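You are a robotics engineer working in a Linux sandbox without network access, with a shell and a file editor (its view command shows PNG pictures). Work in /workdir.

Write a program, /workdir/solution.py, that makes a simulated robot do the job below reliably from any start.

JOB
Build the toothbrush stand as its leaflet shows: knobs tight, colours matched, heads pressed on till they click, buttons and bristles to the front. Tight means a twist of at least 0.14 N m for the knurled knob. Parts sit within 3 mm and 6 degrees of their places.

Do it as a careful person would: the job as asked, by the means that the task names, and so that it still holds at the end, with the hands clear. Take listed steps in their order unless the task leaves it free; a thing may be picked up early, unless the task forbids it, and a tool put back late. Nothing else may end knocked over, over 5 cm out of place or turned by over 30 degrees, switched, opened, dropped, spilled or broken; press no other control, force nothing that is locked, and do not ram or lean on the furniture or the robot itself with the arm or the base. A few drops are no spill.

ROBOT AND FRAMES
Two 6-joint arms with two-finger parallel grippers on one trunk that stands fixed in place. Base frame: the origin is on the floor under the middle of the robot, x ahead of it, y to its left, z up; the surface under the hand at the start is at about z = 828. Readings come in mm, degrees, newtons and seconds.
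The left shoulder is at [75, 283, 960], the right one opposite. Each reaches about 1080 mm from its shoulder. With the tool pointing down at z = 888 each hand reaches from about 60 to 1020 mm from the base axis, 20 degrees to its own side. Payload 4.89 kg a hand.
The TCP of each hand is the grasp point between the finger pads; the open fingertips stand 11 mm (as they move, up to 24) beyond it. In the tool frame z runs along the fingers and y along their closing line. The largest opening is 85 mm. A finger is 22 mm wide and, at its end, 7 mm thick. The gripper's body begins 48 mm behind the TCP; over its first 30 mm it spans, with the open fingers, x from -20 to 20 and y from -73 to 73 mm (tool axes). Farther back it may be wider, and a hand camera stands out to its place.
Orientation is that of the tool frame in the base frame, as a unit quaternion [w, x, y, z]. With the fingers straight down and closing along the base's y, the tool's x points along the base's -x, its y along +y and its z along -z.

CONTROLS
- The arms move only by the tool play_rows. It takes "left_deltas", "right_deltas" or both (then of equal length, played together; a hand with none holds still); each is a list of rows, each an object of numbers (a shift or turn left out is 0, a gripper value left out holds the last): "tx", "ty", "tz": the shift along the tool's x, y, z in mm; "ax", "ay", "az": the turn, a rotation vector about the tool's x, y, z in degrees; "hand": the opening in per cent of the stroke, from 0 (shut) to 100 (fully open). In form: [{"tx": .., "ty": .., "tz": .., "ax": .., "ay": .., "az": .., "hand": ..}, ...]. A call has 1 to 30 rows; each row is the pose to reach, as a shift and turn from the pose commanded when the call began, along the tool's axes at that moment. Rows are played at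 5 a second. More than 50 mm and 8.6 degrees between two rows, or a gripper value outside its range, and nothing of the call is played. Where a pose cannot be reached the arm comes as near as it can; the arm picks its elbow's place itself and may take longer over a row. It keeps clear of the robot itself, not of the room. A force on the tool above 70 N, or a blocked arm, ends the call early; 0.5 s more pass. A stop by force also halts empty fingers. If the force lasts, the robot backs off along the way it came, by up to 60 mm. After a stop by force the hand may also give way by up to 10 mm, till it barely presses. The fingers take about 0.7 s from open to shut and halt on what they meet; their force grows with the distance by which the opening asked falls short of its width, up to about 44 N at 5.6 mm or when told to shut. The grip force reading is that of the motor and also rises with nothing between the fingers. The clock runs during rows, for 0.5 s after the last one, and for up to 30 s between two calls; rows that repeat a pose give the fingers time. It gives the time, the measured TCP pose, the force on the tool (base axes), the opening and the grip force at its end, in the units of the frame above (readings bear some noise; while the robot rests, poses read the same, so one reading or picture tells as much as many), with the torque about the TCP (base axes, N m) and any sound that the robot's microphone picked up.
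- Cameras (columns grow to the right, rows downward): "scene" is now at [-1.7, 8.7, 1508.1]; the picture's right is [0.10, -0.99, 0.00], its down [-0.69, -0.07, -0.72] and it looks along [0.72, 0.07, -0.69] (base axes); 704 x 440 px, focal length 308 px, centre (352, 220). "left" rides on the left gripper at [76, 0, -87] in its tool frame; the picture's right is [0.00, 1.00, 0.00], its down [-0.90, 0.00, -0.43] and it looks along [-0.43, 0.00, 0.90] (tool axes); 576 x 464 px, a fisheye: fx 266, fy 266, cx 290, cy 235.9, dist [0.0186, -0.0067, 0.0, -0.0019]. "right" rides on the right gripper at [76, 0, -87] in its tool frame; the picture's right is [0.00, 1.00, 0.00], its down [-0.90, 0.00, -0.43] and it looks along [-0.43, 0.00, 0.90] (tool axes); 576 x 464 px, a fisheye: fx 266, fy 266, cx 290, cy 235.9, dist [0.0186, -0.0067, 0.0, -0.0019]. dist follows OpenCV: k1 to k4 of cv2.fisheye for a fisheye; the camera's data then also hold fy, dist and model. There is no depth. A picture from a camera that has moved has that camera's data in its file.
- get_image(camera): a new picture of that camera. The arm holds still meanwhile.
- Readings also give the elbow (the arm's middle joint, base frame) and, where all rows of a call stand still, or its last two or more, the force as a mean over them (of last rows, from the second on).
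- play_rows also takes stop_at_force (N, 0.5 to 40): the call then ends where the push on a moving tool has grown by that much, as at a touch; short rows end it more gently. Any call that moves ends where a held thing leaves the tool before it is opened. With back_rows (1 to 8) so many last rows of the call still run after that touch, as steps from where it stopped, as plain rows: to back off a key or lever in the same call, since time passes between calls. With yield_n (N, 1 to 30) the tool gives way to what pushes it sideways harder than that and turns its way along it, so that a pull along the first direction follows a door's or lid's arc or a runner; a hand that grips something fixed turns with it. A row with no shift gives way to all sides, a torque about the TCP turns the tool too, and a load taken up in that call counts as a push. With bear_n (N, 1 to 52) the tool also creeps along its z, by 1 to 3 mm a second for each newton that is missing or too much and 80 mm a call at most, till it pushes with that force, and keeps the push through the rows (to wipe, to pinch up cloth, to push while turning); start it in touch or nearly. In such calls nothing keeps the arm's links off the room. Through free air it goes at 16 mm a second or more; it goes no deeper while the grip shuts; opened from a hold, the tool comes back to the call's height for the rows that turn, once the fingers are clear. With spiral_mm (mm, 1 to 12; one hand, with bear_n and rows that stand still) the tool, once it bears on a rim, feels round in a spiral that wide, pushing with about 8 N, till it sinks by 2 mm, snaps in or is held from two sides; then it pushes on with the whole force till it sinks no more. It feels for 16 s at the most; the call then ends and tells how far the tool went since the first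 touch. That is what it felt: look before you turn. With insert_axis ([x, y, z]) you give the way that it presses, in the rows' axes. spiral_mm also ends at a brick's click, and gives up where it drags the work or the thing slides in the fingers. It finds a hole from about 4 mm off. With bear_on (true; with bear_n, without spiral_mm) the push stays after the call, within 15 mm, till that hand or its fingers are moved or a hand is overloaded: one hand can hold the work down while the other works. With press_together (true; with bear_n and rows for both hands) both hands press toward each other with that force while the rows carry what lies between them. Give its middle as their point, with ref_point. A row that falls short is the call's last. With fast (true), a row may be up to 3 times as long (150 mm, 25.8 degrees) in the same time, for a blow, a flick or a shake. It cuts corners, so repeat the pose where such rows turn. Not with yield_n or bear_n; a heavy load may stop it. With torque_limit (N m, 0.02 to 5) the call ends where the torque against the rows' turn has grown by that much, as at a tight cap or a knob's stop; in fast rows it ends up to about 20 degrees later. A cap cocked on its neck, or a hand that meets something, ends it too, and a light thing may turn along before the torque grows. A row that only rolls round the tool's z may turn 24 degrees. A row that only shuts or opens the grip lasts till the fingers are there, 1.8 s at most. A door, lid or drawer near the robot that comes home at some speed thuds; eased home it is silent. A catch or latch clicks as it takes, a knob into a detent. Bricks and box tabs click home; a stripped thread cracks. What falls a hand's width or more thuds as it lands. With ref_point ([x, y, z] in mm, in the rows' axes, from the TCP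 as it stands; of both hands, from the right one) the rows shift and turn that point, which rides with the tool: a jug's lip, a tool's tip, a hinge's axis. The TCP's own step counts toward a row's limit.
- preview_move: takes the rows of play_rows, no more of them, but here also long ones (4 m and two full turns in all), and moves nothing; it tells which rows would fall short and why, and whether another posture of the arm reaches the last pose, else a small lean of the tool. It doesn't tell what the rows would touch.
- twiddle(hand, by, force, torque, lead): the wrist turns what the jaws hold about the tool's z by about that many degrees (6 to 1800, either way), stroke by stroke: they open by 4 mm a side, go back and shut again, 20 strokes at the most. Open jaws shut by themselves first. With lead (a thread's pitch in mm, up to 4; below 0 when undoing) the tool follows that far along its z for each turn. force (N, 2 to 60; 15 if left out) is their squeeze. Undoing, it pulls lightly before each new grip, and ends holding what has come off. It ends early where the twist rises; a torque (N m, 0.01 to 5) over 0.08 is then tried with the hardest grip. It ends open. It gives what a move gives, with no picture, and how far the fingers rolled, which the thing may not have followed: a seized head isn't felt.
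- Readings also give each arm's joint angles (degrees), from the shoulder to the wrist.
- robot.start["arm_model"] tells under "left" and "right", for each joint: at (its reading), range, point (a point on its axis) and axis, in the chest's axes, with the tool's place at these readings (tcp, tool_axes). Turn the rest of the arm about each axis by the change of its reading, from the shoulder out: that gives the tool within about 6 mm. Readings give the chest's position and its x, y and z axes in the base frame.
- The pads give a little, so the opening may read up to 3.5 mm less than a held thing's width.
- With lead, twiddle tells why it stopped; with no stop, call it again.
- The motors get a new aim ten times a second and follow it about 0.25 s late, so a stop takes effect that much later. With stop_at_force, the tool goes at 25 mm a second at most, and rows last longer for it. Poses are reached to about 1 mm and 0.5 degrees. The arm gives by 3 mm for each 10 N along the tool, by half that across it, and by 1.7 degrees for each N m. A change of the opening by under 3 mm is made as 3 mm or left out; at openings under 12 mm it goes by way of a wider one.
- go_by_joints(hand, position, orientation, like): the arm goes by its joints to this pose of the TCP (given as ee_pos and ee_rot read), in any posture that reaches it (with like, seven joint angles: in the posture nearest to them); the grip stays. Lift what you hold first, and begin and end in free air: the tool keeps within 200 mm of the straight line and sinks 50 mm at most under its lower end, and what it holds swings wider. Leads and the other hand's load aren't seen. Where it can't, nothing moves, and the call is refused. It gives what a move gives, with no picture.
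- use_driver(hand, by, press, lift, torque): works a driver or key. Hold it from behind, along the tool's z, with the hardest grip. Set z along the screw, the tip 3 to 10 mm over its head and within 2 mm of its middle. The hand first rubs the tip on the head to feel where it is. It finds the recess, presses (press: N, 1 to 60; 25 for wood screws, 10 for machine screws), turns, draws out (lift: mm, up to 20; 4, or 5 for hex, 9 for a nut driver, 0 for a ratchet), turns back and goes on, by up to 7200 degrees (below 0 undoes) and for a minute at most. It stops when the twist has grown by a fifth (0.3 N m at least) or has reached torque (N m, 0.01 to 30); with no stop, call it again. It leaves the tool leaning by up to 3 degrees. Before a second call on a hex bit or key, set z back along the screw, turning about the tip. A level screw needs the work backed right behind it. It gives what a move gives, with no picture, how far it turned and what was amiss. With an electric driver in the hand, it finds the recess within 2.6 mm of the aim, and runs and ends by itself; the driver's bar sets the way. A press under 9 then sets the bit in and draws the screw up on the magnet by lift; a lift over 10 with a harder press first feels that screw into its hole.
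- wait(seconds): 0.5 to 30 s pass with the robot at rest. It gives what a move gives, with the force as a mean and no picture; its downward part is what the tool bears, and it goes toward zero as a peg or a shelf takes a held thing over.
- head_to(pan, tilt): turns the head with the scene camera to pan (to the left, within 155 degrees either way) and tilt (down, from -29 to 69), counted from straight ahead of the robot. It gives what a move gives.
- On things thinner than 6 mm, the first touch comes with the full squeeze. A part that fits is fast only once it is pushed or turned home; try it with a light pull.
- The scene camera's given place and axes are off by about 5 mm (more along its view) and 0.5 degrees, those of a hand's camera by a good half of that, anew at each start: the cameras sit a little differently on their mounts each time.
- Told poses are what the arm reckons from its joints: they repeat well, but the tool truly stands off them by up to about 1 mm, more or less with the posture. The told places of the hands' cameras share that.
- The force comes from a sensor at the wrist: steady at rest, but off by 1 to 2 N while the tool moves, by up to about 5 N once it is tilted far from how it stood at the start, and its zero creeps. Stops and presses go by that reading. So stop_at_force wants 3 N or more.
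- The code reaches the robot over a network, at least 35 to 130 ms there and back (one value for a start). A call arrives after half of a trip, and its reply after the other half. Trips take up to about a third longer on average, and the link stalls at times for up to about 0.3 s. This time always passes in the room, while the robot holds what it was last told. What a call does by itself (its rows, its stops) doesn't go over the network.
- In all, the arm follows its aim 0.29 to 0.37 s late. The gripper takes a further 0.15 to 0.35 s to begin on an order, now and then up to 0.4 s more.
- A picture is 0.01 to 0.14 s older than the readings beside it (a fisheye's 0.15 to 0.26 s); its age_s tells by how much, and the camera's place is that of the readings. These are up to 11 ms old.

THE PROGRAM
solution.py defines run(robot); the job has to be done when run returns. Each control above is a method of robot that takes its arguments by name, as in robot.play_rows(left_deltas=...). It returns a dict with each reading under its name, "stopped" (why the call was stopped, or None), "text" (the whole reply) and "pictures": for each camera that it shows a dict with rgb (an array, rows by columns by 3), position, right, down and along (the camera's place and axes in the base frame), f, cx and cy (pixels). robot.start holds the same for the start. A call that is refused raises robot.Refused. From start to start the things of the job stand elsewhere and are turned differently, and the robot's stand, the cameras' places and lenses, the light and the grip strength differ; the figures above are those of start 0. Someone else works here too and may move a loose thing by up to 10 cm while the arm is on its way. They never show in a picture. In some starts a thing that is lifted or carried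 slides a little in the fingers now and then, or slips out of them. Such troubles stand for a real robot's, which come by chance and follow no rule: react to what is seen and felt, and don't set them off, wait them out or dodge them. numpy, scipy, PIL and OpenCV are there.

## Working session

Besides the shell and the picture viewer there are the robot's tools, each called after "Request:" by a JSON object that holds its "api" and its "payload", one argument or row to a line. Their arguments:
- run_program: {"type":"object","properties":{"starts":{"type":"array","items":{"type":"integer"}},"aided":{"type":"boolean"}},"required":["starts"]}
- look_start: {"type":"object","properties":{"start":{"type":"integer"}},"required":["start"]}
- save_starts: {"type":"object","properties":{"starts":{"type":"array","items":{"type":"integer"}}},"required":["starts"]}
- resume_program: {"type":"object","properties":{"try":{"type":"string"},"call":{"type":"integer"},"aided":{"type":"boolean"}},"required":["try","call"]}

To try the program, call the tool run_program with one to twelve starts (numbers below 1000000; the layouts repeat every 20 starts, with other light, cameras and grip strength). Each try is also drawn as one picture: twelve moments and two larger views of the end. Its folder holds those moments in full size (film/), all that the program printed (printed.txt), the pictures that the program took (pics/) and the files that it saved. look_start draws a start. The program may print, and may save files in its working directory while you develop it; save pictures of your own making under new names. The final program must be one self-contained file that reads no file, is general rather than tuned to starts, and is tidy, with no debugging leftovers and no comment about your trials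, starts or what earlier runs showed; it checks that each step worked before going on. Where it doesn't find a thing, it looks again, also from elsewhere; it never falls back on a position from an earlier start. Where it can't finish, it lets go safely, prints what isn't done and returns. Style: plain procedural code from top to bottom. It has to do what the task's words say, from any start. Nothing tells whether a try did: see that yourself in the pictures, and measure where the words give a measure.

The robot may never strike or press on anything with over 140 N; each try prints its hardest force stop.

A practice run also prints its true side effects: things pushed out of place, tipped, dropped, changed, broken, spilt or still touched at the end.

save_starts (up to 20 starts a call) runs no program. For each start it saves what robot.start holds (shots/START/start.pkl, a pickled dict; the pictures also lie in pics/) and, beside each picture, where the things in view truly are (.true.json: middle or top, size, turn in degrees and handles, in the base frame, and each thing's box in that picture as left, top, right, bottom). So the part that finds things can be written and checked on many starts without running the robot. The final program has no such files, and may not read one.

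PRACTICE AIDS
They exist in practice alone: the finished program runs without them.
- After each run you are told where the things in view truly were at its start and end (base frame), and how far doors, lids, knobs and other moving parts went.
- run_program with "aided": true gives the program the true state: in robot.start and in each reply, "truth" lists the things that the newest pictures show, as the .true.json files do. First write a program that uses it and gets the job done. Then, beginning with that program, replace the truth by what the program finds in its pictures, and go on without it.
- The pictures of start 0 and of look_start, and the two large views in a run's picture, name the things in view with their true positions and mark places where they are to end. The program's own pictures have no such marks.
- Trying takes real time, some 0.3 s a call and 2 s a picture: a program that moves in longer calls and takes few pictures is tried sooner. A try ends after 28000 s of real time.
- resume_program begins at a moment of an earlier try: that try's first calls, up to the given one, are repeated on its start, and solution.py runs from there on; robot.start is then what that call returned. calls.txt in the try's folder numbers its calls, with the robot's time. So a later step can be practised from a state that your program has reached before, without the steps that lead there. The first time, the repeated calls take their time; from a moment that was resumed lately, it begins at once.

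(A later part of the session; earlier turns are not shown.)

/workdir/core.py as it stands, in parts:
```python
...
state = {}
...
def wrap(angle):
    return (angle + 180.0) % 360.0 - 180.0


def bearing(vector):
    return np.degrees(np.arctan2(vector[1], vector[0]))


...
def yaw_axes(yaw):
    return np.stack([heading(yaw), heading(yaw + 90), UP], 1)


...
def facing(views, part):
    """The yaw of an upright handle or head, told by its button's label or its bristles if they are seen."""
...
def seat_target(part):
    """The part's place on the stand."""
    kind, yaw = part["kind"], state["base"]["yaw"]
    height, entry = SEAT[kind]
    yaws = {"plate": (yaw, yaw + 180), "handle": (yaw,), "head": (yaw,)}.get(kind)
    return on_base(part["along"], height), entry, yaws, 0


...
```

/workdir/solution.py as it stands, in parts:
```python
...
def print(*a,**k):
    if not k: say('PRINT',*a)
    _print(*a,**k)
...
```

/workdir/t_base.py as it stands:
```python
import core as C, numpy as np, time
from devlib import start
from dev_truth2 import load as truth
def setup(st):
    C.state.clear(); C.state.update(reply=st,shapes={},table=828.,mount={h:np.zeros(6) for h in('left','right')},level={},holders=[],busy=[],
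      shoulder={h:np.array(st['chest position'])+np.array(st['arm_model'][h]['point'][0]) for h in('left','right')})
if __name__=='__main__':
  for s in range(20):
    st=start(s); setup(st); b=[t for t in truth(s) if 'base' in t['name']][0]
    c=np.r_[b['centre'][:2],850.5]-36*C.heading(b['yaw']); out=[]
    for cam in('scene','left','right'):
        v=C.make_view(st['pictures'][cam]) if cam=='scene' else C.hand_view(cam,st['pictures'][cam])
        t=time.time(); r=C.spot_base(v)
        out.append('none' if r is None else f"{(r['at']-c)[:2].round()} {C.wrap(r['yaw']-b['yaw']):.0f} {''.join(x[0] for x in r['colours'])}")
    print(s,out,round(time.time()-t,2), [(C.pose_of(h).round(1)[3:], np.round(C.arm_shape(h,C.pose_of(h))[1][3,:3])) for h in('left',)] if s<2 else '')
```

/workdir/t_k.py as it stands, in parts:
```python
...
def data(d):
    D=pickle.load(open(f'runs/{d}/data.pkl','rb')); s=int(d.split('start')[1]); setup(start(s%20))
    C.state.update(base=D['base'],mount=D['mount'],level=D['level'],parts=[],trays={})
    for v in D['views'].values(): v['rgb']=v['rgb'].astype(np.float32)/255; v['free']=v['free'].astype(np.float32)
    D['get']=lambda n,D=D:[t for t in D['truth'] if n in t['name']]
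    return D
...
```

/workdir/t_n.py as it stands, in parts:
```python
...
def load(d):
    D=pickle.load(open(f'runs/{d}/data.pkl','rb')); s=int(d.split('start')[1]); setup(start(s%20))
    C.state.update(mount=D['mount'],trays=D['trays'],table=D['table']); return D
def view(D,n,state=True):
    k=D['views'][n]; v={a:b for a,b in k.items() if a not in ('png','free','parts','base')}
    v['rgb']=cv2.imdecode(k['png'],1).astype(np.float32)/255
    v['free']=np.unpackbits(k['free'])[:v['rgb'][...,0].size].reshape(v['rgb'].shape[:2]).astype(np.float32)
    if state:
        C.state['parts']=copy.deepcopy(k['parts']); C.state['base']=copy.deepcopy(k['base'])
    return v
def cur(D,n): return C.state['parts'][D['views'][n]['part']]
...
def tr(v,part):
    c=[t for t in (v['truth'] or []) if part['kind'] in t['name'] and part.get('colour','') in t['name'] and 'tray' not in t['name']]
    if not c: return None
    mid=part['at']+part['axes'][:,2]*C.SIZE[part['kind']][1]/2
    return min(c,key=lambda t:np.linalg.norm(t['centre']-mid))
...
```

```bash
cd /workdir && cat src/h_plan.py src/j_main.py src/dev.txt
```

```text
# ---------------------------------------------------------------- choosing a grip
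# A grip is the foot and the axes of a part in the tool frame. A target is the point where the
# foot is to end, how far above it the way down begins, the yaws allowed (None: any) and the
# part's lean (0: it stands, 90 either way: it lies).

def wide(part):
    """The opening with which the fingers pass the part."""
    usual = 14 if part["kind"] in ("handle", "head") else 18
    return GRASP[part["kind"]][2] + (9 if part.get("cramped") else usual)


def grasps(part):
    """The poses from which the part could be taken, each with how awkward it is."""
    kind, at, axes = part["kind"], part["at"], part["axes"]
    height, depth, width = GRASP[kind]
    radius, length = SIZE[kind]
    lying = abs(axes[2, 2]) < 0.7
    if kind == "plate":
        options = [((along, 0, height), abs(along) / 40, bearing(way * axes[:, 0]),
                    tilt - np.degrees(np.arcsin(way * axes[2, 0])))
                   for along in (0, -45, 45, -70, 70) for way in (-1, 1) for tilt in (0, -10, 10)]
    elif upright(part):
        row = yaw_of(part) if kind == "head" else rim_through(part)  # the fingers have to close along this
        yaws = yaw_of(part) + np.arange(0, 360, 15) if row is None else (row - 90, row + 90)
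        tilts = (0, -10, 10, -20, 20, -30, 30, -38) + (38, 46) * part.get("cramped", False)
        options = [((0, 0, height), 0, yaw, tilt) for tilt in tilts for yaw in yaws]
    elif lying:
        options = [((0, 0, height), number, bearing(way * axes[:, 2]), tilt) for way in (-1, 1)
                   for number, height in enumerate(FALLEN_GRASPS[kind]) for tilt in range(-35, 56, 10)]
    else:
        options = [((0, 0, length - height), 0, yaw, tilt) for yaw in range(0, 360, 30) for tilt in (-35, 55)]
    beyond = fingertip(width) - depth if kind == "plate" or upright(part) else 2.0
    floor = floor_under(middle_of(part))
    asides = (0, -5, 5) if part.get("cramped") else (0,)  # how far off the pads' middle the part may be
    for offset, cost, yaw, tilt in options:
        point = at + axes @ offset
        corner = beyond * np.cos(np.radians(tilt)) + 11 * abs(np.sin(np.radians(tilt)))
        point[2] = corner + max(floor + 2.5, point[2] - (3 + 0.45 * radius if lying else corner))
        for yaw, aside in itertools.product(wrap(yaw) + np.array([-360, 0, 360]), asides):
            if abs(yaw) < 200:
                pose = make_pose(point + aside * heading(yaw), yaw, tilt)
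                pose[:3] -= (fingertip(width) - beyond) * tool_axes(pose)[:, 2]
                yield pose, cost + (not lying) * abs(tilt) / 15 + (yaw / 100) ** 2 + abs(aside) / 5


def grip_at(part, place, axes):
    return axes.T @ (part["at"] - place), axes.T @ part["axes"]


def pose_for(grip, foot, yaw, lean=0.0):
    """The pose with that yaw in which the gripped part stands upright, or leans, with its foot at the point."""
    offset, axes = grip
    pose = make_pose(foot, yaw, wrap(np.degrees(np.arctan2(axes[0, 2], -axes[2, 2])) + lean))
    pose[:3] -= tool_axes(pose) @ offset
    return pose


def tool_yaws(grip, yaws):
    """The tool's yaws that give the gripped part one of the yaws allowed."""
    if yaws is None:
        return np.arange(-180.0, 181.0, 15.0)
    own = bearing(tool_axes(pose_for(grip, np.zeros(3), 0)) @ grip[1][:, 0])
    options = np.add.outer(wrap(np.array(yaws) - own), (-360, 0, 360)).ravel()
    return options[np.abs(options) < 200]


def rating(hand, pose, rise, balls, blocks):
    """What it costs in reach, room and tilt to come down on a pose; infinite if it can't be done."""
    spare = min(arm_shape(hand, pose)[0], arm_shape(hand, raised(pose, rise))[0])
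    if abs(pose[4]) > 70 or spare < 2 or clearance(hand, pose, balls, blocks)[1] < 1.5:
        return np.inf
    gap = min(clearance(hand, raised(pose, height), balls, blocks)[1] for height in (12, 40))
    return np.inf if gap < 3 else max(0, 25 - spare) / 15 + max(0, 14 - gap) / 3 + (pose[4] / 42) ** 2


def clear_height(part, pose):
    """How far above a grasp the fingertips are clear of the part's top."""
    radius, height = SIZE[part["kind"]]
    top = middle_of(part)[2] + max(height / 2 * abs(part["axes"][2, 2]), radius)
    return max(30.0, top + 42 - pose[2])


def best_placing(hand, part, grip, targets, blocks, start_yaw, limit=np.inf):
    """The cheapest way to bring a gripped part to one of the targets: cost, target, tool yaw."""
    best = (limit, None, None)
    for number, (foot, rise, yaws, lean) in enumerate(targets):
        balls = gripper_shape(wide(part))
        if lean:
            balls = np.r_[balls, load_shape(dict(part, grip=grip))]
        options = [(0.15 * number + (yaw / 100) ** 2 + abs(yaw - start_yaw) / 200, yaw) for yaw in tool_yaws(grip, yaws)]
        for cost, yaw in sorted(options):
            if cost < best[0]:
                cost += rating(hand, pose_for(grip, foot, yaw, lean), rise + 12, balls, blocks)
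                best = min(best, (cost, targets[number], yaw), key=lambda option: option[0])
    return best


def times_tried(part, pose):
    """How often the part has been reached for in much this way."""
    return sum(np.linalg.norm(pose[:3] - tried[:3]) < 12 and abs(wrap(2 * (pose[3] - tried[3]))) < 50
               and abs(pose[4] - tried[4]) < 15 for tried in part.get("tried", ()))


def choose_grip(part, targets):
    """The best hand, grasp pose, target and yaw at the target; None if there is no way."""
    blocks = obstacles([part])
    options = [(cost + 0.8 * (hand != state["working"]) + 3 * times_tried(part, pose), hand, pose)
               for pose, cost in grasps(part) for hand in state["mount"]]
    best, plan, hopeless = np.inf, None, set()
    for cost, hand, pose in sorted(options, key=lambda option: option[0]):
        if cost >= best:
            break
        if (hand, pose[4]) in hopeless:
            continue
        cost += rating(hand, pose, clear_height(part, pose), gripper_shape(wide(part)), blocks)
        if cost < best:
            grip = grip_at(part, pose[:3], tool_axes(pose))
            more, target, yaw = best_placing(hand, part, grip, targets, blocks, pose[3], best - cost)
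            if target is not None:
                best, plan = cost + more, (hand, pose, target, yaw)
            elif plan is None and part["kind"] in ("spacer", "knob", "beaker") and upright(part):
                hopeless.add((hand, pose[4]))
    return plan


def pressing_pose(hand, point):
    """Where the hand's shut fingers can hold the tray down, as near the point as may be."""
    blocks = obstacles()
    spots = level_grid(point, 140, 140, 10.0).reshape(-1, 3)
    spots[:, 2] = floor_under(spots)
    spots = spots[(spots[:, 2] == state["table"] + TRAY_FLOOR) & (distances(spots + UP * 16, blocks).min(0) > 12)]
    for spot in sorted(spots, key=lambda spot: np.linalg.norm(spot - point)):
        outward = bearing(spot - state["shoulder"][hand])
        for tilt, turn in itertools.product((0, -20, -35, -43, -50), (0, -15, 15)):
            pose = make_pose(spot + UP * (4 - 11 * np.sin(np.radians(tilt))), outward + turn, tilt)
            pose[:3] -= fingertip(0) * tool_axes(pose)[:, 2]
            if rating(hand, pose, 40, gripper_shape(0), blocks) < np.inf:
                return pose
    raise Trouble("there is no way to hold the tray down")


def seat_target(part):
    """The part's place on the stand."""
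    kind, yaw = part["kind"], state["base"]["yaw"]
    height, entry = SEAT[kind]
    yaws = {"plate": (yaw, yaw + 180), "handle": (yaw,), "head": (yaw,)}.get(kind)
    return on_base(part["along"], height), entry, yaws, 0


def resting_targets(part, lying=False):
    """Free places on the counter in front of the base, where either hand can take a part up again."""
    left, right = (state["trays"][hand]["at"] for hand in ("left", "right"))
    blocks = obstacles([part])[1:]
    spots = np.array([left + share * (right - left) + (ahead, 0, 0)
                      for share in np.arange(0.25, 0.76, 0.05) for ahead in (-110, -85, -60, -30, 0, 30)])
    room = distances(spots + UP * 10, blocks).min(0) - SIZE[part["kind"]][0]
    merit = np.minimum(room, 50) - 0.1 * np.abs(spots[:, 1])
    spots = [spots[number] for number in np.argsort(-merit)[:6] if room[number] > 15]
    if lying:
        return [(spot + UP * (SIZE[part["kind"]][0] + 4), 15.0, None, lean) for spot in spots for lean in (-90, 90)]
    return [(spot, 15.0, None, 0) for spot in spots]


# ---------------------------------------------------------------- the job

def begin(robot):
    state.clear()
    start, hands = robot.start, ("left", "right")
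    parts = [{"kind": kind} for kind in ("spacer", "spacer", "plate", "knob", "knob")]
    parts += [{"kind": kind, "colour": colour} for kind in ("handle", "head") for colour in COLOURS]
    state.update(robot=robot, reply=start, parts=parts + [{"kind": "beaker"}], shapes={}, trays={}, holders=[], busy=[],
                 table=828.0, working=None, mount={hand: np.zeros(6) for hand in hands},
                 shoulder={hand: np.add(start["chest position"], start["arm_model"][hand]["point"][0]) for hand in hands})


def awkwardness(part):
    """Orders like parts: the one that is easier to get at is taken first."""
    if part["lost"]:
        return np.inf
    blocks, balls = obstacles([part]), gripper_shape(wide(part))
    room = max((clearance("left", pose, balls, blocks)[1] for pose, _ in grasps(part) if abs(pose[4]) < 5), default=0)
    return 100 * (rim_through(part) is not None) - min(room, 8) - 0.001 * part["at"][0]


def build():
    """The leaflet's steps. What rests on a part that is missing is left out."""
    survey()
    rods = sorted(RODS, key=lambda along: -on_base(along)[1])
    for kind, places in (("spacer", rods), ("plate", [0.0]), ("knob", rods)):
        for along, part in zip(places, sorted(parts_of(kind), key=awkwardness)):
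            install(part, along)
            if not part.get("placed"):
                return
    discs = sorted(zip(DISCS, state["base"]["colours"]), key=lambda disc: -on_base(disc[0])[1])
    for along, colour in discs:
        install(parts_of("handle", colour=colour)[0], along)
    for along, colour in discs:
        if parts_of("handle", colour=colour, done=True):
            install(parts_of("head", colour=colour)[0], along)
    install(parts_of("beaker")[0], RING)


def withdraw():
    """Puts down what is still held and takes the hand out of the way."""
    for part in state["parts"]:
        if part.get("held"):
            shift(part["held"], UP * (state["table"] - in_hand(part)[2]), stop_at_force=4)
            let_go(part)
    park(state["working"])


def run(robot):
    begin(robot)
    for stage in (build, withdraw):
        try:
            stage()
        except Trouble as trouble:
            print("Stopped:", trouble)
    missing = [name_of(part) for part in state["parts"] if not part.get("done")]
    print("Not done: " + ", ".join(missing) if missing else "The stand is built.")


import pickle,inspect as _insp,time as _time
OUT=open('out.txt','w'); KEPT=[]; FITS=[]
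def say(*a): _print(f"{state['reply']['time']:6.1f}",*a,file=OUT); OUT.flush()
def r1(x,n=1): return np.round(np.asarray(x,float),n).tolist()
def dump(): pickle.dump(dict(views=KEPT,truth=state['robot'].start.get('truth'),mount=state['mount'],trays=state['trays'],table=state['table']),open('data.pkl','wb'))
def look(camera):
    r=state["robot"].get_image(camera=camera); picture=r["pictures"][camera]; state['LT']=r.get('truth')
    v=make_view(picture) if camera == "scene" else hand_view(camera, picture)
    k={a:b for a,b in v.items() if a not in('rgb','free')}
    k.update(png=cv2.imencode('.png',picture['rgb'],[cv2.IMWRITE_PNG_COMPRESSION,1])[1],free=np.packbits(v['free']>0),truth=r.get('truth'),hand=camera,time=state['reply']['time'],
             tag='/'.join(f.function for f in _insp.stack(0)[1:3]),part=state.get('DEVPART'),parts=pickle.loads(pickle.dumps(state['parts'])),base=dict(state.get('base',{})))
    KEPT.append(k); return v
def true_of(part):
    c=[t for t in (state.get('LT') or []) if part['kind'] in t['name'] and part.get('colour','') in t['name'] and 'tray' not in t['name']]
    if not c or 'at' not in part: return ''
    mid=part['at']+part['axes'][:,2]*SIZE[part['kind']][1]/2
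    t=min(c,key=lambda t:np.linalg.norm(t['centre']-mid))
    return f"err {r1(mid-t['centre'])} yaw {wrap(yaw_of(part)-t['yaw']):.1f} lean {np.degrees(np.arccos(min(1,part['axes'][2,2]))):.1f}/{t['tilt']}"
def fits():
    s=' '.join(f'{a:.2f}({b})' for a,b in FITS); FITS.clear(); return s
def hook(name,after):
    f=globals()[name]
    def g(*a,**k):
        try: r=f(*a,**k)
        except Trouble as e: say('  !',name,e,fits()); raise
        after(r,*a,**k); return r
    globals()[name]=g
def status(h): return f"{r1(pose_of(h))} F={r1(force_on(h))} op={opening_of(h):.1f}"
def _call(r,name,**k):
    extra=[l for l in r['text'].split('\n') if l and not any(l.startswith(p) for p in('time','left_','right_','chest','head ','truth','left joints allow','right joints allow'))]
    extra=[l for l in extra if 'changed by as much as was asked' not in l]
    if extra: say('    >',name,extra)
    if name=='twiddle': say('    twiddled',status(k['hand']),r[k['hand']+'_ft_torque'])
hook('call',_call)
LAST=[None]
hook('fit_outline',lambda r,*a,**k:(FITS.append((r[2],r[3])),LAST.__setitem__(0,r[0])))
hook('fit_mount',lambda r,h,v:(FITS.clear(),say('mount',h,r,r1(state['mount'][h],2),r1(state['base']['at']),round(state['base']['yaw'],2))))
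hook('spot_tray',lambda r,*a:say('tray',r and (r1(r['at']),r['yaw'])))
hook('find_upright',lambda r,v,p,*a:say(' find',name_of(p),r,r1(p.get('at',0)),true_of(p),fits(),f'v{len(KEPT)-1}'))
hook('measure_grip',lambda r,v,p:say(' grip',r1(p['grip'][0]),true_of(p),fits(),f'v{len(KEPT)-1}'))
hook('follow_stand',lambda r,*a:say(' stand',r,r1(state['base']['at']),round(state['base']['yaw'],2),fits()))
hook('inspect',lambda r,v,p:say(' inspect',name_of(p),p['placed'],p['done'],r1(p['at']-seat_target(p)[0]),true_of(p),'z',round(LAST[0][2]-seat_target(p)[0][2],1),fits(),f'v{len(KEPT)-1}'))
hook('aim',lambda r,v,p:p['kind']=='head' and say(' aim',r1(r-seat_target(p)[0]),fits()))
hook('find_lying',lambda r,v,p,*a:say(' lying',name_of(p),r,r1(p.get('at',0)),r1(p['axes'][:,2],2) if r else '',true_of(p),fits(),f'v{len(KEPT)-1}'))
hook('examine',lambda r,p:say(' examined',r,true_of(p),r1(p['axes'][:,2],2)))
hook('choose_grip',lambda r,p,t:say(' plan',r and (r[0],r1(r[1],0),round(r[3]),r1(r[2][0],0),r[2][3])))
hook('poise',lambda r,p,f,*a:say(' poise miss',r1(f-in_hand(p)),status(p['held'])))
hook('feel_down',lambda r,p,l,f:say(' down',f,'N left',round(r,1),status(p['held'])))
hook('take',lambda r,h,*a:say(' took',r,status(h)))
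hook('roll',lambda r,h,by,**k:k and say('  roll',round(by),status(h),r[h+'_ft_torque'],r[h+'_gripper_force']))
hook('press_head',lambda r,p:say(' pressed',status(p['held'])))
hook('travel',lambda r,*a,**k:None)
_print=print
def print(*a,**k):
    if not k: say('PRINT',*a)
    _print(*a,**k)
_install=install
def install(part,along):
    state['DEVPART']=[p is part for p in state['parts']].index(True); say('INSTALL',name_of(part),along,f'cpu {_time.process_time():.0f}'); _install(part,along); dump()
_recover=recover
def recover(part): say('RECOVER',status(state['working'])); _recover(part)
_run=run
def run(robot):
    try: _run(robot); say('END')
    finally: dump()
```

```bash
cd /workdir && cat src/i_handle.py
```

```text
# ---------------------------------------------------------------- taking and placing

NUDGES = [np.zeros(3)] * 2 + [radius * heading(angle + first) for radius, first in ((1.6, 0), (3.0, 30))
                              for angle in (0, 180, 60, -120, -60, 120)]
GRIP_PLAY = {  # how far a part may well sit off in the fingers: ahead, aside, up, and turned about those
    "spacer": (0.7, 0.7, 3, 0, 0, 0), "knob": (0.7, 0.7, 3, 0, 0, 0), "plate": (4, 3, 2, 0.5, 4, 2),
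    "handle": (1.5, 1.5, 3, 0.5, 1.5, 0), "head": (1, 1.5, 2, 0.5, 0.5, 0), "beaker": (3, 1.5, 2, 0.5, 2, 0),
}
SEAT_PLAY = {  # the same on the stand
    "spacer": (0.7, 0.7, 1.2, 0, 0, 0), "knob": (0.5, 0.5, 4, 0, 0, 0), "plate": (4, 4, 4, 2, 2, 2),
    "handle": (0.4, 0.4, 4, 1, 1, 0), "head": (1.5, 1.5, 3, 0.3, 0.3, 0), "beaker": (3, 3, 3, 6, 6, 0),
}
SEATED_WITHIN = {"spacer": 12.0, "plate": 5.0, "handle": 5.0, "knob": 2.8, "head": 3.0, "beaker": 2.5}


def holds(hand, part):
    return -3.6 < opening_of(hand) - GRASP[part["kind"]][2] < 4


def in_hand(part):
    """Notes and returns where the held part's foot now is."""
    place, axes = measured(part["held"])
    part["at"], part["axes"] = place + axes @ part["grip"][0], axes @ part["grip"][1]
    return part["at"]


def look_again(hand, part):
    """Looks at a part from just above, and at the beaker if it is near; returns how far they have moved."""
    views, before = [look(hand)], part["at"]
    if not find_upright(views, part, before, 25, (before[2] - floor_under(before),)):
        raise Trouble("the %s is not where it was" % name_of(part))
    moved = np.linalg.norm(part["at"] - before)
    for beaker in parts_of("beaker", placed=False, lost=False):
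        before = beaker["at"]
        if beaker is not part and np.linalg.norm(before - part["at"]) < 220 and find_upright(views, beaker, before, 105):
            moved = max(moved, np.linalg.norm(beaker["at"] - before))
    return moved


def take(hand, part, pose, fresh):
    """Grips the part, after one more look unless it was just seen. Returns False if things have moved."""
    use(hand)
    height, before = clear_height(part, pose), part["at"]
    above = raised(pose, height)
    if not fresh and part["kind"] == "head" and pose[4] > 5:  # from straight above it would hide itself
        above = within_reach(hand, make_pose(above, pose[3]), 3)
    travel(hand, above, wide(part))
    if not fresh and look_again(hand, part) > 6:
        return False
    pose = pose + np.r_[part["at"] - before, 0, 0]
    part.setdefault("tried", []).append(pose)
    if abs(above[4] - pose[4]) > 1:
        glide(hand, [raised(pose, height)])
    glide(hand, [raised(pose, height - 14), pose], step=14, stop_at_force=10)
    set_opening(hand, 0)
    if not holds(hand, part):
        part.setdefault("missed", []).append(middle_of(part))
        raise Trouble("the fingers missed the %s" % name_of(part))
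    offset, axes = grip_at(part, *measured(hand))
    squared = Rotation.align_vectors([axes[:, 2] * (1, 0, 1)], [axes[:, 2]])[0].as_matrix()
    part.update(held=hand, grip=(offset * (1, 0, 1), squared @ axes))  # the pads centre and square it
    return True


def lift(hand, height):
    glide(hand, [within_reach(hand, raised(pose_of(hand), height), 0)], step=15 if len(carried(hand)) else 25)


def sideways_lean(hand):
    return np.degrees(np.arcsin(measured(hand)[1][2, 1]))


def rock(hand, part, by, rise):
    """Leans the hand sideways about the foot of the part in its fingers, and raises it."""
    move = np.array([UP * rise, heading(pose_of(hand)[3]) * by]) @ measured(hand)[1]
    count, pivot = int(abs(by) / 8) + 1, part["grip"][0] + 9 * part["grip"][1][:, 2]
    if play(hand, [make_row(*move * k / count) for k in range(1, count + 1)], ref_point=pivot.tolist())["stopped"]:
        raise Trouble("the %s hand was stopped while rocking the %s" % (hand, name_of(part)))


def rock_out(hand, part):
    """Pulls at a wedged part and rocks it from side to side, with a new grip for each stroke, till it is free."""
    for way in (1, -1) * 10:
        rise = 7.0
        rock(hand, part, 0, rise)
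        for _ in range(14):
            loose, far_enough = np.linalg.norm(force_on(hand)) < 7, way * sideways_lean(hand) > 24
            if loose and rise > 24:
                return
            if far_enough and not loose:
                break
            more = np.clip(0.4 * (force_on(hand)[2] + 20), -3, 8)
            rock(hand, part, 0 if far_enough else 7 * way, more)
            rise += more
        rock(hand, part, -9 * way, -8)
        set_opening(hand, 30)
        rock(hand, part, 0, 8 - rise)
        set_opening(hand, 0)
    raise Trouble("the %s is stuck" % name_of(part))


def work_loose(part):
    """Gets a gripped part off the tray's rim, while the other hand holds the tray down."""
    hand, helper, foot = part["held"], other(part["held"]), part["at"]
    part["fallen"] = True
    state["busy"] = [post(foot, 35, 80), post(foot + UP * 80, 100, 400)]
    try:
        pose = pressing_pose(helper, foot)
        travel(helper, raised(pose, 40), 0)
        glide(helper, [raised(pose, 8), raised(pose, -10)])
        for _ in range(5):
            shift(helper, -UP * np.clip(0.3 * (48 - force_on(helper)[2]), -8, 8))
        rock_out(hand, part)
    except Trouble:
        part["held"] = False
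        set_opening(hand, 45)
        raise
    finally:
        rock(hand, part, -sideways_lean(hand), 25)
        lift(helper, 70)
        park(helper)
        state["busy"] = []


def measure_grip(view, part):
    """Measures how the part sits in the fingers, if the view shows it."""
    hand = part["held"]
    in_hand(part)
    at, axes, share, _ = fit_outline([view], outline_of(part), part["at"], part["axes"], GRIP_PLAY[part["kind"]],
                                     (5, 2.5, 1.5), yaw_axes(pose_of(hand)[3]))
    if share > 0.25:
        part.update(at=at, axes=axes)
        part["grip"] = grip_at(part, *measured(hand))


def poise(part, foot, yaw, yaws):
    """Brings the held part upright, its foot to the point, turned to whichever yaw allowed is nearest."""
    hand, plate = part["held"], part["kind"] == "plate"
    if yaws is not None:
        yaw = min(tool_yaws(part["grip"], yaws), key=lambda option: abs(option - yaw), default=yaw)
    glide(hand, [pose_for(part["grip"], foot, yaw)], step=20)
    for _ in range(3):
        miss, twist = foot - in_hand(part), plate * (yaw - pose_of(hand)[3])
        if np.hypot(miss[0], miss[1]) + 1.85 * abs(twist) < (0.85 if plate else 0.65):
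            break
        if plate:
            glide(hand, [pose_of(hand) + np.r_[miss, twist, 0]])
        else:
            shift(hand, miss)


def feel_down(part, level, force):
    """Lowers the held part till it touches; returns how far above the level its foot then is."""
    hand = part["held"]
    shift(hand, UP * (level - in_hand(part)[2]), stop_at_force=force)
    if not holds(hand, part):
        raise Trouble("the %s slipped out" % name_of(part))
    return in_hand(part)[2] - level


def hover(part, yaw):
    """Carries the held part to just above its place, finding the stand anew if need be; returns a view from there."""
    hand, kind = part["held"], part["kind"]
    for again in (False, True):
        if again:
            locate_stand(hand)
        foot, entry, _, _ = seat_target(part)
        pose = pose_for(part["grip"], foot + UP * (entry + 12), yaw)
        if kind == "plate":  # held beside the discs, so as not to hide them
            pose[:3] -= 70 * heading(yaw + 90) * np.sign(heading(yaw + 90)[0])
        travel(hand, pose)
        view = look(hand)
        if follow_stand([view]) or kind == "beaker":  # the beaker hides most of the stand
            break
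    return view


def aim(view, part):
    """Measures the held part in the view; returns where its foot is to go."""
    measure_grip(view, part)
    foot = seat_target(part)[0]
    if part["kind"] == "head":
        handle = parts_of("handle", colour=part["colour"])[0]
        at, axes, share, _ = fit_outline([view], outline_of(handle), seat_target(handle)[0], np.eye(3),
                                         (1.5, 1.5, 0, 0.7, 0.7, 0), (5, 2.5, 1.5))
        if share > 0.3:
            foot = at + axes[:, 2] * SEAT["head"][0]
    return foot


def insert(part, yaw):
    """Carries the held part to the stand and lowers it into its place, feeling for the way in."""
    hand, kind = part["held"], part["kind"]
    foot = aim(hover(part, yaw), part)
    _, entry, yaws, _ = seat_target(part)
    if kind == "plate":
        glide(hand, [pose_for(part["grip"], foot + UP * (entry + 12), yaw)])
    for attempt, nudge in enumerate(NUDGES):
        if attempt == 1 and kind != "plate":
            view = look(hand)
            follow_stand([view])
            foot = aim(view, part)
        poise(part, foot + UP * (entry + 3) + yaw_axes(yaw) @ nudge, yaw, yaws)
        if kind == "plate" and not plate_starts(part, foot[2] + entry):
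            short = entry
        else:
            short = feel_down(part, foot[2] - 3, 4) - 3
        if 2 < short < entry - 12:  # well in, but rubbing: give way sideways and push harder
            shift(hand, 0.3 * force_on(hand) * (1, 1, 0))
            short = feel_down(part, foot[2] - 3, 9) - 3
        if short < SEATED_WITHIN[kind]:
            return
        lift(hand, entry + 4 - short)
    raise Trouble("the %s does not go into its place" % name_of(part))


def plate_starts(part, level):
    """Lowers the plate a little way onto the rods; returns whether both have entered."""
    hand, lean = part["held"], part["grip"][1][:, 2]
    short = feel_down(part, level - 6, 3)
    measure_grip(look(hand), part)
    return short < 2.5 and np.degrees(np.linalg.norm(part["grip"][1][:, 2] - lean)) < 1.2


def let_go(part):
    """Opens the fingers and lifts them clear of the part."""
    hand = part["held"]
    in_hand(part)
    part["held"] = False
    set_opening(hand, wide(part))
    lift(hand, clear_height(part, pose_of(hand)))


def set_down(part, target, yaw):
    """Stands or lays the held part on the counter."""
    foot, _, _, lean = target
    travel(part["held"], pose_for(part["grip"], foot + UP * 22, yaw, lean))
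    feel_down(part, foot[2] - 14, 4)
    let_go(part)
    part["at"][2] = foot[2]
    part["lost"] = bool(part.get("fallen"))
    if not lean:
        part["axes"] = yaw_axes(yaw_of(part))


def inspect(views, part):
    """Notes whether the views show the part on its seat (placed); it is done if it is also fast there."""
    kind = part["kind"]
    seat, square = seat_target(part)[0] - UP * TRAVEL.get(kind, 0) * part.get("fast", 0), yaw_axes(state["base"]["yaw"])
    reaches = (12, 6, 3, 1.5) if kind == "beaker" else (6, 3, 1.5)
    at, axes, share, _ = fit_outline(views, outline_of(dict(part, axes=square)), seat, square, SEAT_PLAY[kind], reaches)
    there = np.linalg.norm((at - seat)[:2]) < 4 and abs(at[2] - seat[2]) < 5 + TRAVEL.get(kind, 0)
    part["placed"] = bool(share > 0.3 and there and axes[2, 2] > 0.998)
    part["done"] = part["placed"] and part.get("fast", kind not in TRAVEL)
    if part["placed"]:
        part.update(at=np.r_[at[:2], seat[2]], axes=axes)


def press_head(part):
    """Presses the head, which rests on its shaft, down till it clicks."""
    if not part.get("held"):
        hand, pose, _, _ = plan_for(part, seat_target(part))
        take(hand, part, pose, True)
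    hand, state["clicked"] = part["held"], False
    for push in (TRAVEL["head"] + 8, 7, 6, 5, 5, 4, 4):
        shift(hand, -UP * push, step=6)
        if state["clicked"] or force_on(hand)[2] > 50:
            break
    shift(hand, UP * 0.5 * max(force_on(hand)[2], 0), step=8)
    part["fast"] = state["clicked"]


def roll(hand, by, **options):
    count = int(np.ceil(abs(by) / 24))
    return play(hand, [make_row((0, 0, 0), (0, 0, by * k / count)) for k in range(1, count + 1)], **options)


def room_to_turn(knob):
    """The hand that can best turn the knob, the middle of the yaws open to it, and their span."""
    blocks, point = obstacles([knob]), on_base(knob["along"], SEAT["knob"][0] + 28)
    balls, sweeps = gripper_shape(32), {}
    for hand in state["mount"]:
        yaws = [yaw for yaw in range(-230, 231, 5)
                if min(np.subtract(clearance(hand, make_pose(point, yaw), balls, blocks), (3, 4))) > 0]
        sweeps[hand] = max(np.split(yaws, np.flatnonzero(np.diff(yaws) > 5) + 1), key=len)
    hand = max(sweeps, key=lambda hand: len(sweeps[hand]) + 20 * (hand == state["working"] and len(sweeps[hand]) > 30))
    if len(sweeps[hand]) < 16:
        raise Trouble("there is no room to turn the knob")
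    return hand, (sweeps[hand][0] + sweeps[hand][-1]) / 2, min(312.0, np.ptp(sweeps[hand]) - 10)


def tighten(knob):
    """Spins the knob down its rod with long, light strokes, then twists it tight."""
    hand, middle, sweep = room_to_turn(knob)
    if knob.get("held") == hand and abs(pose_of(hand)[4]) < 3 and abs(knob["grip"][0][0]) < 3:
        knob["held"] = False
        set_opening(hand, 32)
    else:
        if knob.get("held"):
            let_go(knob)
        use(hand)
        yaw = np.clip(0, middle - sweep / 2, middle + sweep / 2)
        travel(hand, within_reach(hand, make_pose(on_base(knob["along"], SEAT["knob"][0] + 63), yaw), 0), 32)
        follow_stand([look(hand)])
        pose = make_pose(on_base(knob["along"], SEAT["knob"][0] + 28), yaw)
        glide(hand, [raised(pose, 22), pose], step=12, stop_at_force=10)
    point, turned, stopped = on_base(knob["along"], SEAT["knob"][0] + 28), 0.0, None
    while turned + sweep < 5.3 * 360 and not stopped:
        roll(hand, pose_of(hand)[3] - middle - sweep / 2)
        glide(hand, [make_pose(point - UP * turned / 360, middle + sweep / 2)])
        if set_opening(hand, 20) < 20.4:
            knob["placed"] = False
            raise Trouble("the knob is not on its rod")
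        stopped = roll(hand, sweep, torque_limit=0.1)["stopped"]
        turned += middle + sweep / 2 - pose_of(hand)[3]
        set_opening(hand, 32)
    roll(hand, pose_of(hand)[3] - middle)
    glide(hand, [make_pose(point - UP * turned / 360, middle)])
    for _ in range(3):
        knob["done"] = "torque asked" in call("twiddle", hand=hand, by=900, lead=1.0, torque=0.2)["text"]
        if knob["done"]:
            break
    knob["at"] = on_base(knob["along"], SEAT["knob"][0] - TRAVEL["knob"])
    lift(hand, 45)
    if not knob["done"]:
        raise Trouble("the knob does not get tight")


def plan_for(part, seat):
    """How to take the part: straight to its seat if possible, else to a place from where that will be."""
    standing = upright(part) or part["kind"] == "plate"
    choices = [resting_targets(part)]
    if not standing:
        choices.append(resting_targets(part, lying=True))
    elif rim_through(part) is None:
        choices.insert(0, [seat])
    for cramped, targets in itertools.product((False, True), choices):
        part["cramped"] = cramped
        plan = choose_grip(part, targets)
        if plan:
            return plan
    part.setdefault("missed", []).append(middle_of(part))
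    raise Trouble("there is no way to take the %s" % name_of(part))


def advance(part, fresh):
    """Takes the part a step on: to a better place for a new grip, or to its seat, where it is made fast."""
    kind, seat = part["kind"], seat_target(part)
    if not part.get("placed"):
        hand, pose, target, yaw = plan_for(part, seat)
        if not take(hand, part, pose, fresh):
            return
        if rim_through(part) is not None:
            work_loose(part)
        lift(hand, 35)
        if target is not seat:
            set_down(part, target, yaw)
            return
        insert(part, yaw)
        in_hand(part)
        part["placed"] = True
    if kind == "knob":
        tighten(part)
        return
    if kind == "head":
        press_head(part)
    if part.get("held"):
        let_go(part)
    views = [look(state["working"])]
    if kind == "beaker":
        views += locate_stand(state["working"])
    inspect(views, part)
    if not part["done"]:
        raise Trouble("the %s is not seen to be home" % name_of(part))


def recover(part):
    """Frees the hand after a mishap, and finds out where the stand is and whether the part is on it."""
    hand, kind = state["working"], part["kind"]
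    call("wait", seconds=1.0)
    seat, entry, _, _ = seat_target(part)
    if part.get("held"):
        in_hand(part)
    near_seat = "at" in part and np.linalg.norm((part["at"] - seat)[:2]) < 60
    if part.get("held") and holds(hand, part) and not part.get("placed"):
        lift(hand, max(25, near_seat * (seat[2] + entry + 12 - part["at"][2])))
        targets = resting_targets(part) + resting_targets(part, lying=True)
        _, target, yaw = best_placing(hand, part, part["grip"], targets, obstacles(), pose_of(hand)[3])
        if target is not None:
            part["fallen"] = part.get("fallen") or bool(target[3])
            set_down(part, target, yaw)
            locate_stand(hand)
            return
        feel_down(part, state["table"], 4)
    part.update(fallen=bool(part.get("fallen") or part.get("held") or near_seat), held=False, lost=True)
    set_opening(hand, max(wide(part), opening_of(hand)))
    lift(hand, 60)
    if near_seat:
        views = locate_stand(hand)
        if not (kind == "knob" and part.get("placed")):  # the fingers tell better whether a knob is still on
            inspect(views + look_around(hand, seat + UP * SIZE[kind][1] / 2, SEAT_LOOKS), part)
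        part["lost"] = not part["placed"]


def install(part, along):
    """Brings a part to its place on the stand and makes it fast; tries again after a mishap."""
    part["along"], mishap, deadline = along, False, state["reply"]["time"] + 700
    for _ in range(12):
        if state["reply"]["time"] > deadline:
            break
        try:
            if mishap:
                recover(part)
            mishap, fresh = False, part["lost"]
            if part.get("done") or (part["lost"] and not search(part)):
                return
            advance(part, fresh)
        except Trouble as trouble:
            print("Mishap:", trouble)
            mishap = True
    if mishap:
        recover(part)
```

```bash
cd /workdir && ls runs | tail -40 && ls runs/022_start90 && grep -n -A28 "INSTALL pink handle" runs/022_start90/out.txt | cut -c1-200
```

```text
010_start17
010_start18
010_start8
011_start0
011_start12
011_start17
011_start4
012_start13
012_start18
012_start2
012_start5
013_start13
013_start18
013_start2
013_start5
014_start13
015_start13
016_start26
016_start29
016_start31
016_start34
017_start33
018_start33
019_start33
020_start40
020_start47
020_start50
020_start53
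021_start61
021_start62
021_start63
021_start68
021_start70
021_start75
021_start76
021_start79
022_start81
022_start83
022_start88
022_start90
calls.txt
data.pkl
film
film.png
out.txt
pics
printed.txt
solution.py
95: 447.1 INSTALL pink handle -22.5 cpu 17
96- 447.1  plan ('right', [773.0, -168.0, 940.0, 70.0, -10.0], 75, [699.0, 147.0, 850.0], 0)
97- 451.4  find pink handle True [773.3, -166.9, 831.2] err [0.3, 0.1, -0.8] yaw 0.3 lean 0.0/0 0.76(58) 0.76(58) 0.13(10) 0.18(14) v41
98- 457.9  took True [772.7, -167.7, 939.5, 70.1, -9.7] F=[-1.1, -0.9, -0.2] op=25.7
99- 464.5  stand True [698.7, 124.8, 849.7] -90.36 0.65(117)
100- 464.5  grip [17.8, -1.0, 109.1] err [0.4, -0.7, 31.3] yaw 4.7 lean 1.0/0 0.39(29) v42
101- 466.9  poise miss [-0.1, -0.1, -0.0] [698.0, 148.5, 1026.3, 74.6, -8.9] F=[-1.8, -0.7, -0.7] op=21.1
102- 469.4   ! feel_down the pink handle slipped out 
103- 469.4 PRINT Mishap: the pink handle slipped out
104- 469.4 RECOVER [698.2, 148.8, 991.7, 74.6, -8.9] F=[-0.8, -0.6, 0.6] op=21.1
105- 478.2  stand True [699.3, 124.5, 849.7] -90.32 0.62(116) 0.62(116)
106- 484.5  inspect pink handle True True [-0.0, -0.1, 0.0] err [0.8, 0.1, -0.3] yaw 4.7 lean 0.5/0 z 0.0 0.82(186) v45
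107- 484.5 INSTALL green handle 22.5 cpu 18
108- 484.5  plan ('right', [758.0, -352.0, 940.0, -65.0, 0.0], -60, [699.0, 102.0, 850.0], 0)
109- 489.1  find green handle True [758.3, -352.9, 831.2] err [1.3, 0.1, -0.8] yaw 0.3 lean 0.0/0 0.72(55) 0.71(54) 0.07(5) v46
110- 495.6  took True [759.0, -353.4, 939.4, -64.7, 0.0] F=[-1.1, -1.1, 0.1] op=25.7
111- 503.1  stand True [699.0, 124.6, 849.7] -90.41 0.48(84)
112- 503.1  grip [0.6, -0.0, 108.2] err [1.4, -0.3, -1.2] yaw 0.3 lean 0.4/0 0.59(48) v47
113- 504.4  poise miss [0.1, -0.3, 0.3] [699.6, 101.9, 1023.6, -60.2, 0.1] F=[-0.9, -1.2, -1.0] op=25.7
114- 508.1  down 4 N left 3.6 [699.7, 101.4, 958.5, -60.2, -0.0] F=[-1.0, -1.5, 0.5] op=25.7
115- 511.8  inspect green handle True True [0.0, 0.0, 0.0] err [0.8, -0.8, -0.3] yaw 1.6 lean 0.1/0 z -0.8 0.61(46) v48
116- 511.8 INSTALL orange handle 67.5 cpu 19
117- 511.8  plan ('right', [768.0, -229.0, 940.0, 55.0, 0.0], 60, [699.0, 57.0, 850.0], 0)
118- 516.7  find orange handle False [768.3, -228.8, 831.7] err [0.3, 0.2, -0.3] yaw 0.3 lean 0.0/0 0.18(14) 0.38(29) v49
119- 516.7   ! take the orange handle is not where it was 
120- 516.7 PRINT Mishap: the orange handle is not where it was
121- 516.7 RECOVER [768.1, -228.8, 1023.6, 55.3, -0.1] F=[-0.7, -0.3, 0.2] op=40.6
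122- 532.2  find orange handle True [768.3, -229.0, 831.2] err [0.3, 0.0, -0.8] yaw 0.3 lean 0.0/0 0.65(148) 0.64(147) 0.64(147) 0.06(12) 0.19(43) 0.04(7) v52
123- 553.3  find orange handle True [768.3, -228.8, 831.2] err [0.3, 0.2, -0.8] yaw 0.3 lean 0.0/0 0.58(220) 0.58(219) 0.29(109) 0.12(46) v57
```

```bash
cd /workdir && cat t_n.py && cat t_y.py && cat build.sh && cat mkdrop.py && cat src/z_drop.py
```

```text
import core as C, numpy as np, pickle, cv2, sys, copy
from t_base import setup
from devlib import start
def load(d):
    D=pickle.load(open(f'runs/{d}/data.pkl','rb')); s=int(d.split('start')[1]); setup(start(s%20))
    C.state.update(mount=D['mount'],trays=D['trays'],table=D['table']); return D
def view(D,n,state=True):
    k=D['views'][n]; v={a:b for a,b in k.items() if a not in ('png','free','parts','base')}
    v['rgb']=cv2.imdecode(k['png'],1).astype(np.float32)/255
    v['free']=np.unpackbits(k['free'])[:v['rgb'][...,0].size].reshape(v['rgb'].shape[:2]).astype(np.float32)
    if state:
        C.state['parts']=copy.deepcopy(k['parts']); C.state['base']=copy.deepcopy(k['base'])
    return v
def cur(D,n): return C.state['parts'][D['views'][n]['part']]
def show(rgb,g=0.7): return (255*np.clip(rgb,0,1)**g).astype(np.uint8)[:,:,::-1].copy()
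def tile(ims,cols,out='v/a.png'):
    ims=list(ims)
    while len(ims)%cols: ims.append(ims[0]*0)
    cv2.imwrite(out,np.vstack([np.hstack(ims[i:i+cols]) for i in range(0,len(ims),cols)]))
def label(im,t): cv2.putText(im,str(t),(5,15),0,.5,(0,255,255),1); return im
def sheet(D,ns,cols=3,scale=1):
    tile([label(cv2.resize(show(view(D,n,False)['rgb']),None,fx=scale,fy=scale,interpolation=cv2.INTER_AREA),f"{n} {D['views'][n]['tag']}") for n in ns],cols)
def draw(v,outline,at,axes,reach=2,k=3,w=190,h=240):
    im=cv2.resize(show(v['rgb']),None,fx=k,fy=k,interpolation=cv2.INTER_CUBIC); P=[]
    for s in outline(v,at,axes):
        if not len(s[0]): continue
        n,o,f,sight=C.find_edges(v,s,reach)
        for p,q,ok in zip(C.project(v,s[0]),C.project(v,s[0]+n*o[:,None]),f):
            cv2.circle(im,tuple(((p+.5)*k).astype(int)),1,(0,0,255),-1); P.append((p+.5)*k)
            if ok: cv2.circle(im,tuple(((q+.5)*k).astype(int)),1,(0,255,255),-1)
    c=np.clip((np.min(P,0)+np.max(P,0))/2,(w,h),np.array(im.shape[1::-1])-(w,h)).astype(int); return im[c[1]-h:c[1]+h,c[0]-w:c[0]+w].copy()
def tr(v,part):
    c=[t for t in (v['truth'] or []) if part['kind'] in t['name'] and part.get('colour','') in t['name'] and 'tray' not in t['name']]
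    if not c: return None
    mid=part['at']+part['axes'][:,2]*C.SIZE[part['kind']][1]/2
    return min(c,key=lambda t:np.linalg.norm(t['centre']-mid))
def named(v,n): return [t for t in (v['truth'] or []) if n in t['name']]
if __name__=='__main__':
    D=load(sys.argv[1]); sheet(D,[int(a) for a in sys.argv[2:]])
from t_n import *
D=load('020_start47'); v=view(D,24); p=cur(D,24); ims=[draw(v,C.outline_of(p),p['at'],p['axes'],1.5,6,200,200)]
feet=C.floor_grid(p['at'],36,1.); L=C.top_likeness([v],'spacer',feet); print(L.max(),C.peaks(feet,L,12,.2)[:2],p['at'])
D=load('020_start53')
for n in (21,22,23):
    v=view(D,n); print([t['centre'] for t in named(v,'spacer')]); p=dict(kind='spacer',at=np.array([631.4,549.,831.6]),axes=np.eye(3)); ims.append(draw(v,C.outline_of(p),p['at'],p['axes'],1.5,6,200,200))
tile(ims,4)
#!/bin/bash
# build.sh FILES... : joins the parts into solution.py
cd /workdir/src; cat [a-y]_*.py > ../core.py; cat ../core.py "$@" > ../solution.py; python3 -m py_compile ../solution.py
"""mkdrop.py 'layout:kindN@frac,...' ... : dev build that opens the fingers in mid-carry, to practise the recovery."""
import sys,subprocess,numpy as np,t_plan,core
table={}
for a in sys.argv[1:]:
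    s,spec=a.split(':'); t_plan.world(int(s)%20); b=core.state['base']
    table[(round(b['at'][0]),round(b['at'][1]),round(b['yaw']))]={d.split('@')[0]:float(d.split('@')[1]) for d in spec.split(',') if d}
open('src/z_drop.py','w').write('''
DROPS=%r
SEEN={}
_glide=glide
def glide(hand,waypoints,opening=None,step=35.,**o):
    held=[p for p in state['parts'] if p.get('held')==hand]
    if held and 'hover' in [f.function for f in _insp.stack(0)[1:4]] and not held[0].get('devseen'):
        p=held[0]; p['devseen']=True; SEEN[p['kind']]=SEEN.get(p['kind'],0)+1; b=state['base']
        drops=DROPS[min(DROPS,key=lambda k:np.linalg.norm(np.subtract(k,(*b['at'][:2],b['yaw']))))]
        frac=drops.get(p['kind']+str(SEEN[p['kind']]))
        if frac is not None:
            start=pose_of(hand); poses=spaced([start]+list(waypoints),step); k=min(int(frac*len(poses)),27); poses=(poses+poses[-1:]*3)[:k+3]
            place,axes=measured(hand)
            rows=[make_row(axes.T@(q[:3]-place),Rotation.from_matrix(axes.T@tool_axes(q)).as_rotvec(degrees=True)) for q in poses]
            rows[k]['hand']=min(100,(GRASP[p['kind']][2]+9)/.85); play(hand,rows); set_opening(hand,0)
            q=state['robot'].get_image(camera=hand)
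            say('DROPPED',name_of(p),status(hand),[(t['centre'],t['yaw'],t['tilt']) for t in q.get('truth',[]) if p['kind'] in t['name'] and p.get('colour','') in t['name']])
            raise Trouble('dev drop')
    _glide(hand,waypoints,opening,step,**o)
_call2=call
def call(name,**k):
    return {'text':'torque asked'} if name=='twiddle' else _call2(name,**k)
'''%table)
subprocess.run('./build.sh dev.txt z_drop.py && sed -i "s/turned + sweep < 5.3 \* 360/turned < 300/" solution.py',shell=True)

DROPS={(656, 114, -86): {'spacer1': 0.5, 'handle2': 0.7, 'head1': 0.4}, (657, 64, -95): {'knob1': 0.4, 'handle1': 0.3, 'beaker1': 0.3}, (697, 124, -90): {'plate1': 0.5, 'head2': 0.8, 'handle4': 0.5}, (735, 157, -86): {'knob2': 0.8, 'head3': 0.15, 'beaker1': 0.7}}
SEEN={}
_glide=glide
def glide(hand,waypoints,opening=None,step=35.,**o):
    held=[p for p in state['parts'] if p.get('held')==hand]
    if held and 'hover' in [f.function for f in _insp.stack(0)[1:4]] and not held[0].get('devseen'):
        p=held[0]; p['devseen']=True; SEEN[p['kind']]=SEEN.get(p['kind'],0)+1; b=state['base']
        drops=DROPS[min(DROPS,key=lambda k:np.linalg.norm(np.subtract(k,(*b['at'][:2],b['yaw']))))]
        frac=drops.get(p['kind']+str(SEEN[p['kind']]))
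        if frac is not None:
            start=pose_of(hand); poses=spaced([start]+list(waypoints),step); k=min(int(frac*len(poses)),27); poses=(poses+poses[-1:]*3)[:k+3]
            place,axes=measured(hand)
            rows=[make_row(axes.T@(q[:3]-place),Rotation.from_matrix(axes.T@tool_axes(q)).as_rotvec(degrees=True)) for q in poses]
            rows[k]['hand']=min(100,(GRASP[p['kind']][2]+9)/.85); play(hand,rows); set_opening(hand,0)
            q=state['robot'].get_image(camera=hand)
            say('DROPPED',name_of(p),status(hand),[(t['centre'],t['yaw'],t['tilt']) for t in q.get('truth',[]) if p['kind'] in t['name'] and p.get('colour','') in t['name']])
            raise Trouble('dev drop')
    _glide(hand,waypoints,opening,step,**o)
_call2=call
def call(name,**k):
    return {'text':'torque asked'} if name=='twiddle' else _call2(name,**k)
```

```bash
cd /workdir && cat > t_y.py <<'EOF'
from t_n import *
import glob,os
for d in sorted(glob.glob('runs/0[12]*')):
    d=d[5:]
    if not os.path.exists(f'runs/{d}/data.pkl'): continue
    try: D=load(d)
    except Exception as e: print(d,'x',e); continue
    if not D['views'] or 'parts' not in D['views'][0]: continue
    out=[]
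    for n,k in enumerate(D['views']):
        if k['part'] is None or not k['truth']: continue
        p=k['parts'][k['part']]
        if p['kind'] in('handle','head') and k['tag'].startswith('advance'):
            v=view(D,n); p=cur(D,n); t=tr(v,p)
            if t is None: continue
            b=[x for x in v['truth'] if 'base' in x['name']]
            by=b[0]['yaw'] if b else C.state['base']['yaw']
            q=dict(p,at=C.seat_target(p)[0]-C.UP*13*(p['kind']=='head'),axes=C.yaw_axes(12.345))
            f=C.facing([v],q)
            cam=C.wrap(C.bearing(v['place']-q['at'])-(by-90))
            out.append(f"{p['kind'][:3]}{p['colour'][0]} {C.wrap(t['yaw']-by):+.1f}/"+(f"{C.wrap(f-t['yaw']):+.0f}" if abs(f-12.345)>1e-3 else '-')+f"@{cam:.0f}")
    if out: print(d,' | '.join(out))
EOF
python3 t_y.py
```

```text
010_start12 x 'trays'
010_start17 x 'trays'
010_start18 x 'trays'
010_start8 x 'trays'
013_start18 hano +0.0/-@91 | hang +0.0/-@91 | hanp +1.0/-@91 | hanb +0.0/-@90 | heao +0.0/+11@1 | heag +0.0/-@-1 | heap +0.0/-@-179 | heab +0.0/-@-179
013_start5 hano +1.0/-@-117 | hang +1.0/-@-88 | hanp +1.0/-@-88 | hanb +1.0/-@-87 | heao +1.0/-@4 | heag +1.0/+1@3 | heap +1.0/-7@1 | heab +0.0/-6@1
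016_start26 hano +0.0/-@-75 | hang +0.0/-@-75 | hanp +0.0/-@-74 | hanb +0.0/-@-74 | heao +0.0/-@-1 | heag +0.0/-6@-0 | heap +0.0/-4@0 | heab -1.0/-6@-1
016_start29 hanb +0.0/-1@-28 | hanp +0.0/-14@-59 | hang +0.0/-14@-59 | hano +0.0/+14@63 | heab +0.0/-4@1 | heap +0.0/-4@2 | heag +0.0/-4@2 | heao +0.0/+7@2
016_start31 hanb +0.0/+3@44 | hanp -1.0/-14@-60 | hang +0.0/-17@-61 | hano +0.0/+13@59 | heab +0.0/-1@-1 | heap +0.0/-4@-1 | heag +0.0/-2@-2 | heao +0.0/+3@0
016_start34 hanb +0.0/+3@31 | hanp +1.0/+17@62 | hang +0.0/+16@60 | hano +1.0/+13@59 | heab +1.0/+2@0 | heap +1.0/+5@1 | heag +0.0/+3@-1 | heao +1.0/+2@1
020_start47 hanb -1.0/-1@14 | hanp +0.0/+14@59 | hang +0.0/+14@58 | hano +0.0/-@-61 | heab +0.0/+1@-1 | heap +1.0/-4@-2 | heag +0.0/-1@-1 | heao +0.0/-2@-1
022_start81 hanb +0.0/+4@44 | hanp +0.0/+15@60 | hang +2.0/+11@59 | hano +0.0/-@59 | heab +0.0/+0@-1 | heap +1.0/-2@-0 | heag -1.0/+0@-2 | heao +0.0/-1@-1
022_start83 hanb +0.0/+4@45 | hanp +0.0/+13@59 | hang +0.0/+12@58 | hano +0.0/-@59 | heab +0.0/-1@1 | heap +0.0/-1@-0 | heag +0.0/-6@-2 | heao +0.0/-1@-0
022_start88 hanb +0.0/+2@31 | hanp +2.0/+13@62 | hang -1.0/-12@-57 | hano +0.0/-@62 | heab +0.0/-2@2 | heap +0.0/+0@3 | heag +0.0/-2@3 | heao +0.0/+0@2
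022_start90 hanb -1.0/+5@45 | hang -2.0/-15@-61 | hano -1.0/-@59 | heab +0.0/-2@-2 | heap +0.0/-1@-1 | heag -1.0/+0@-1 | heao +0.0/+4@0
```

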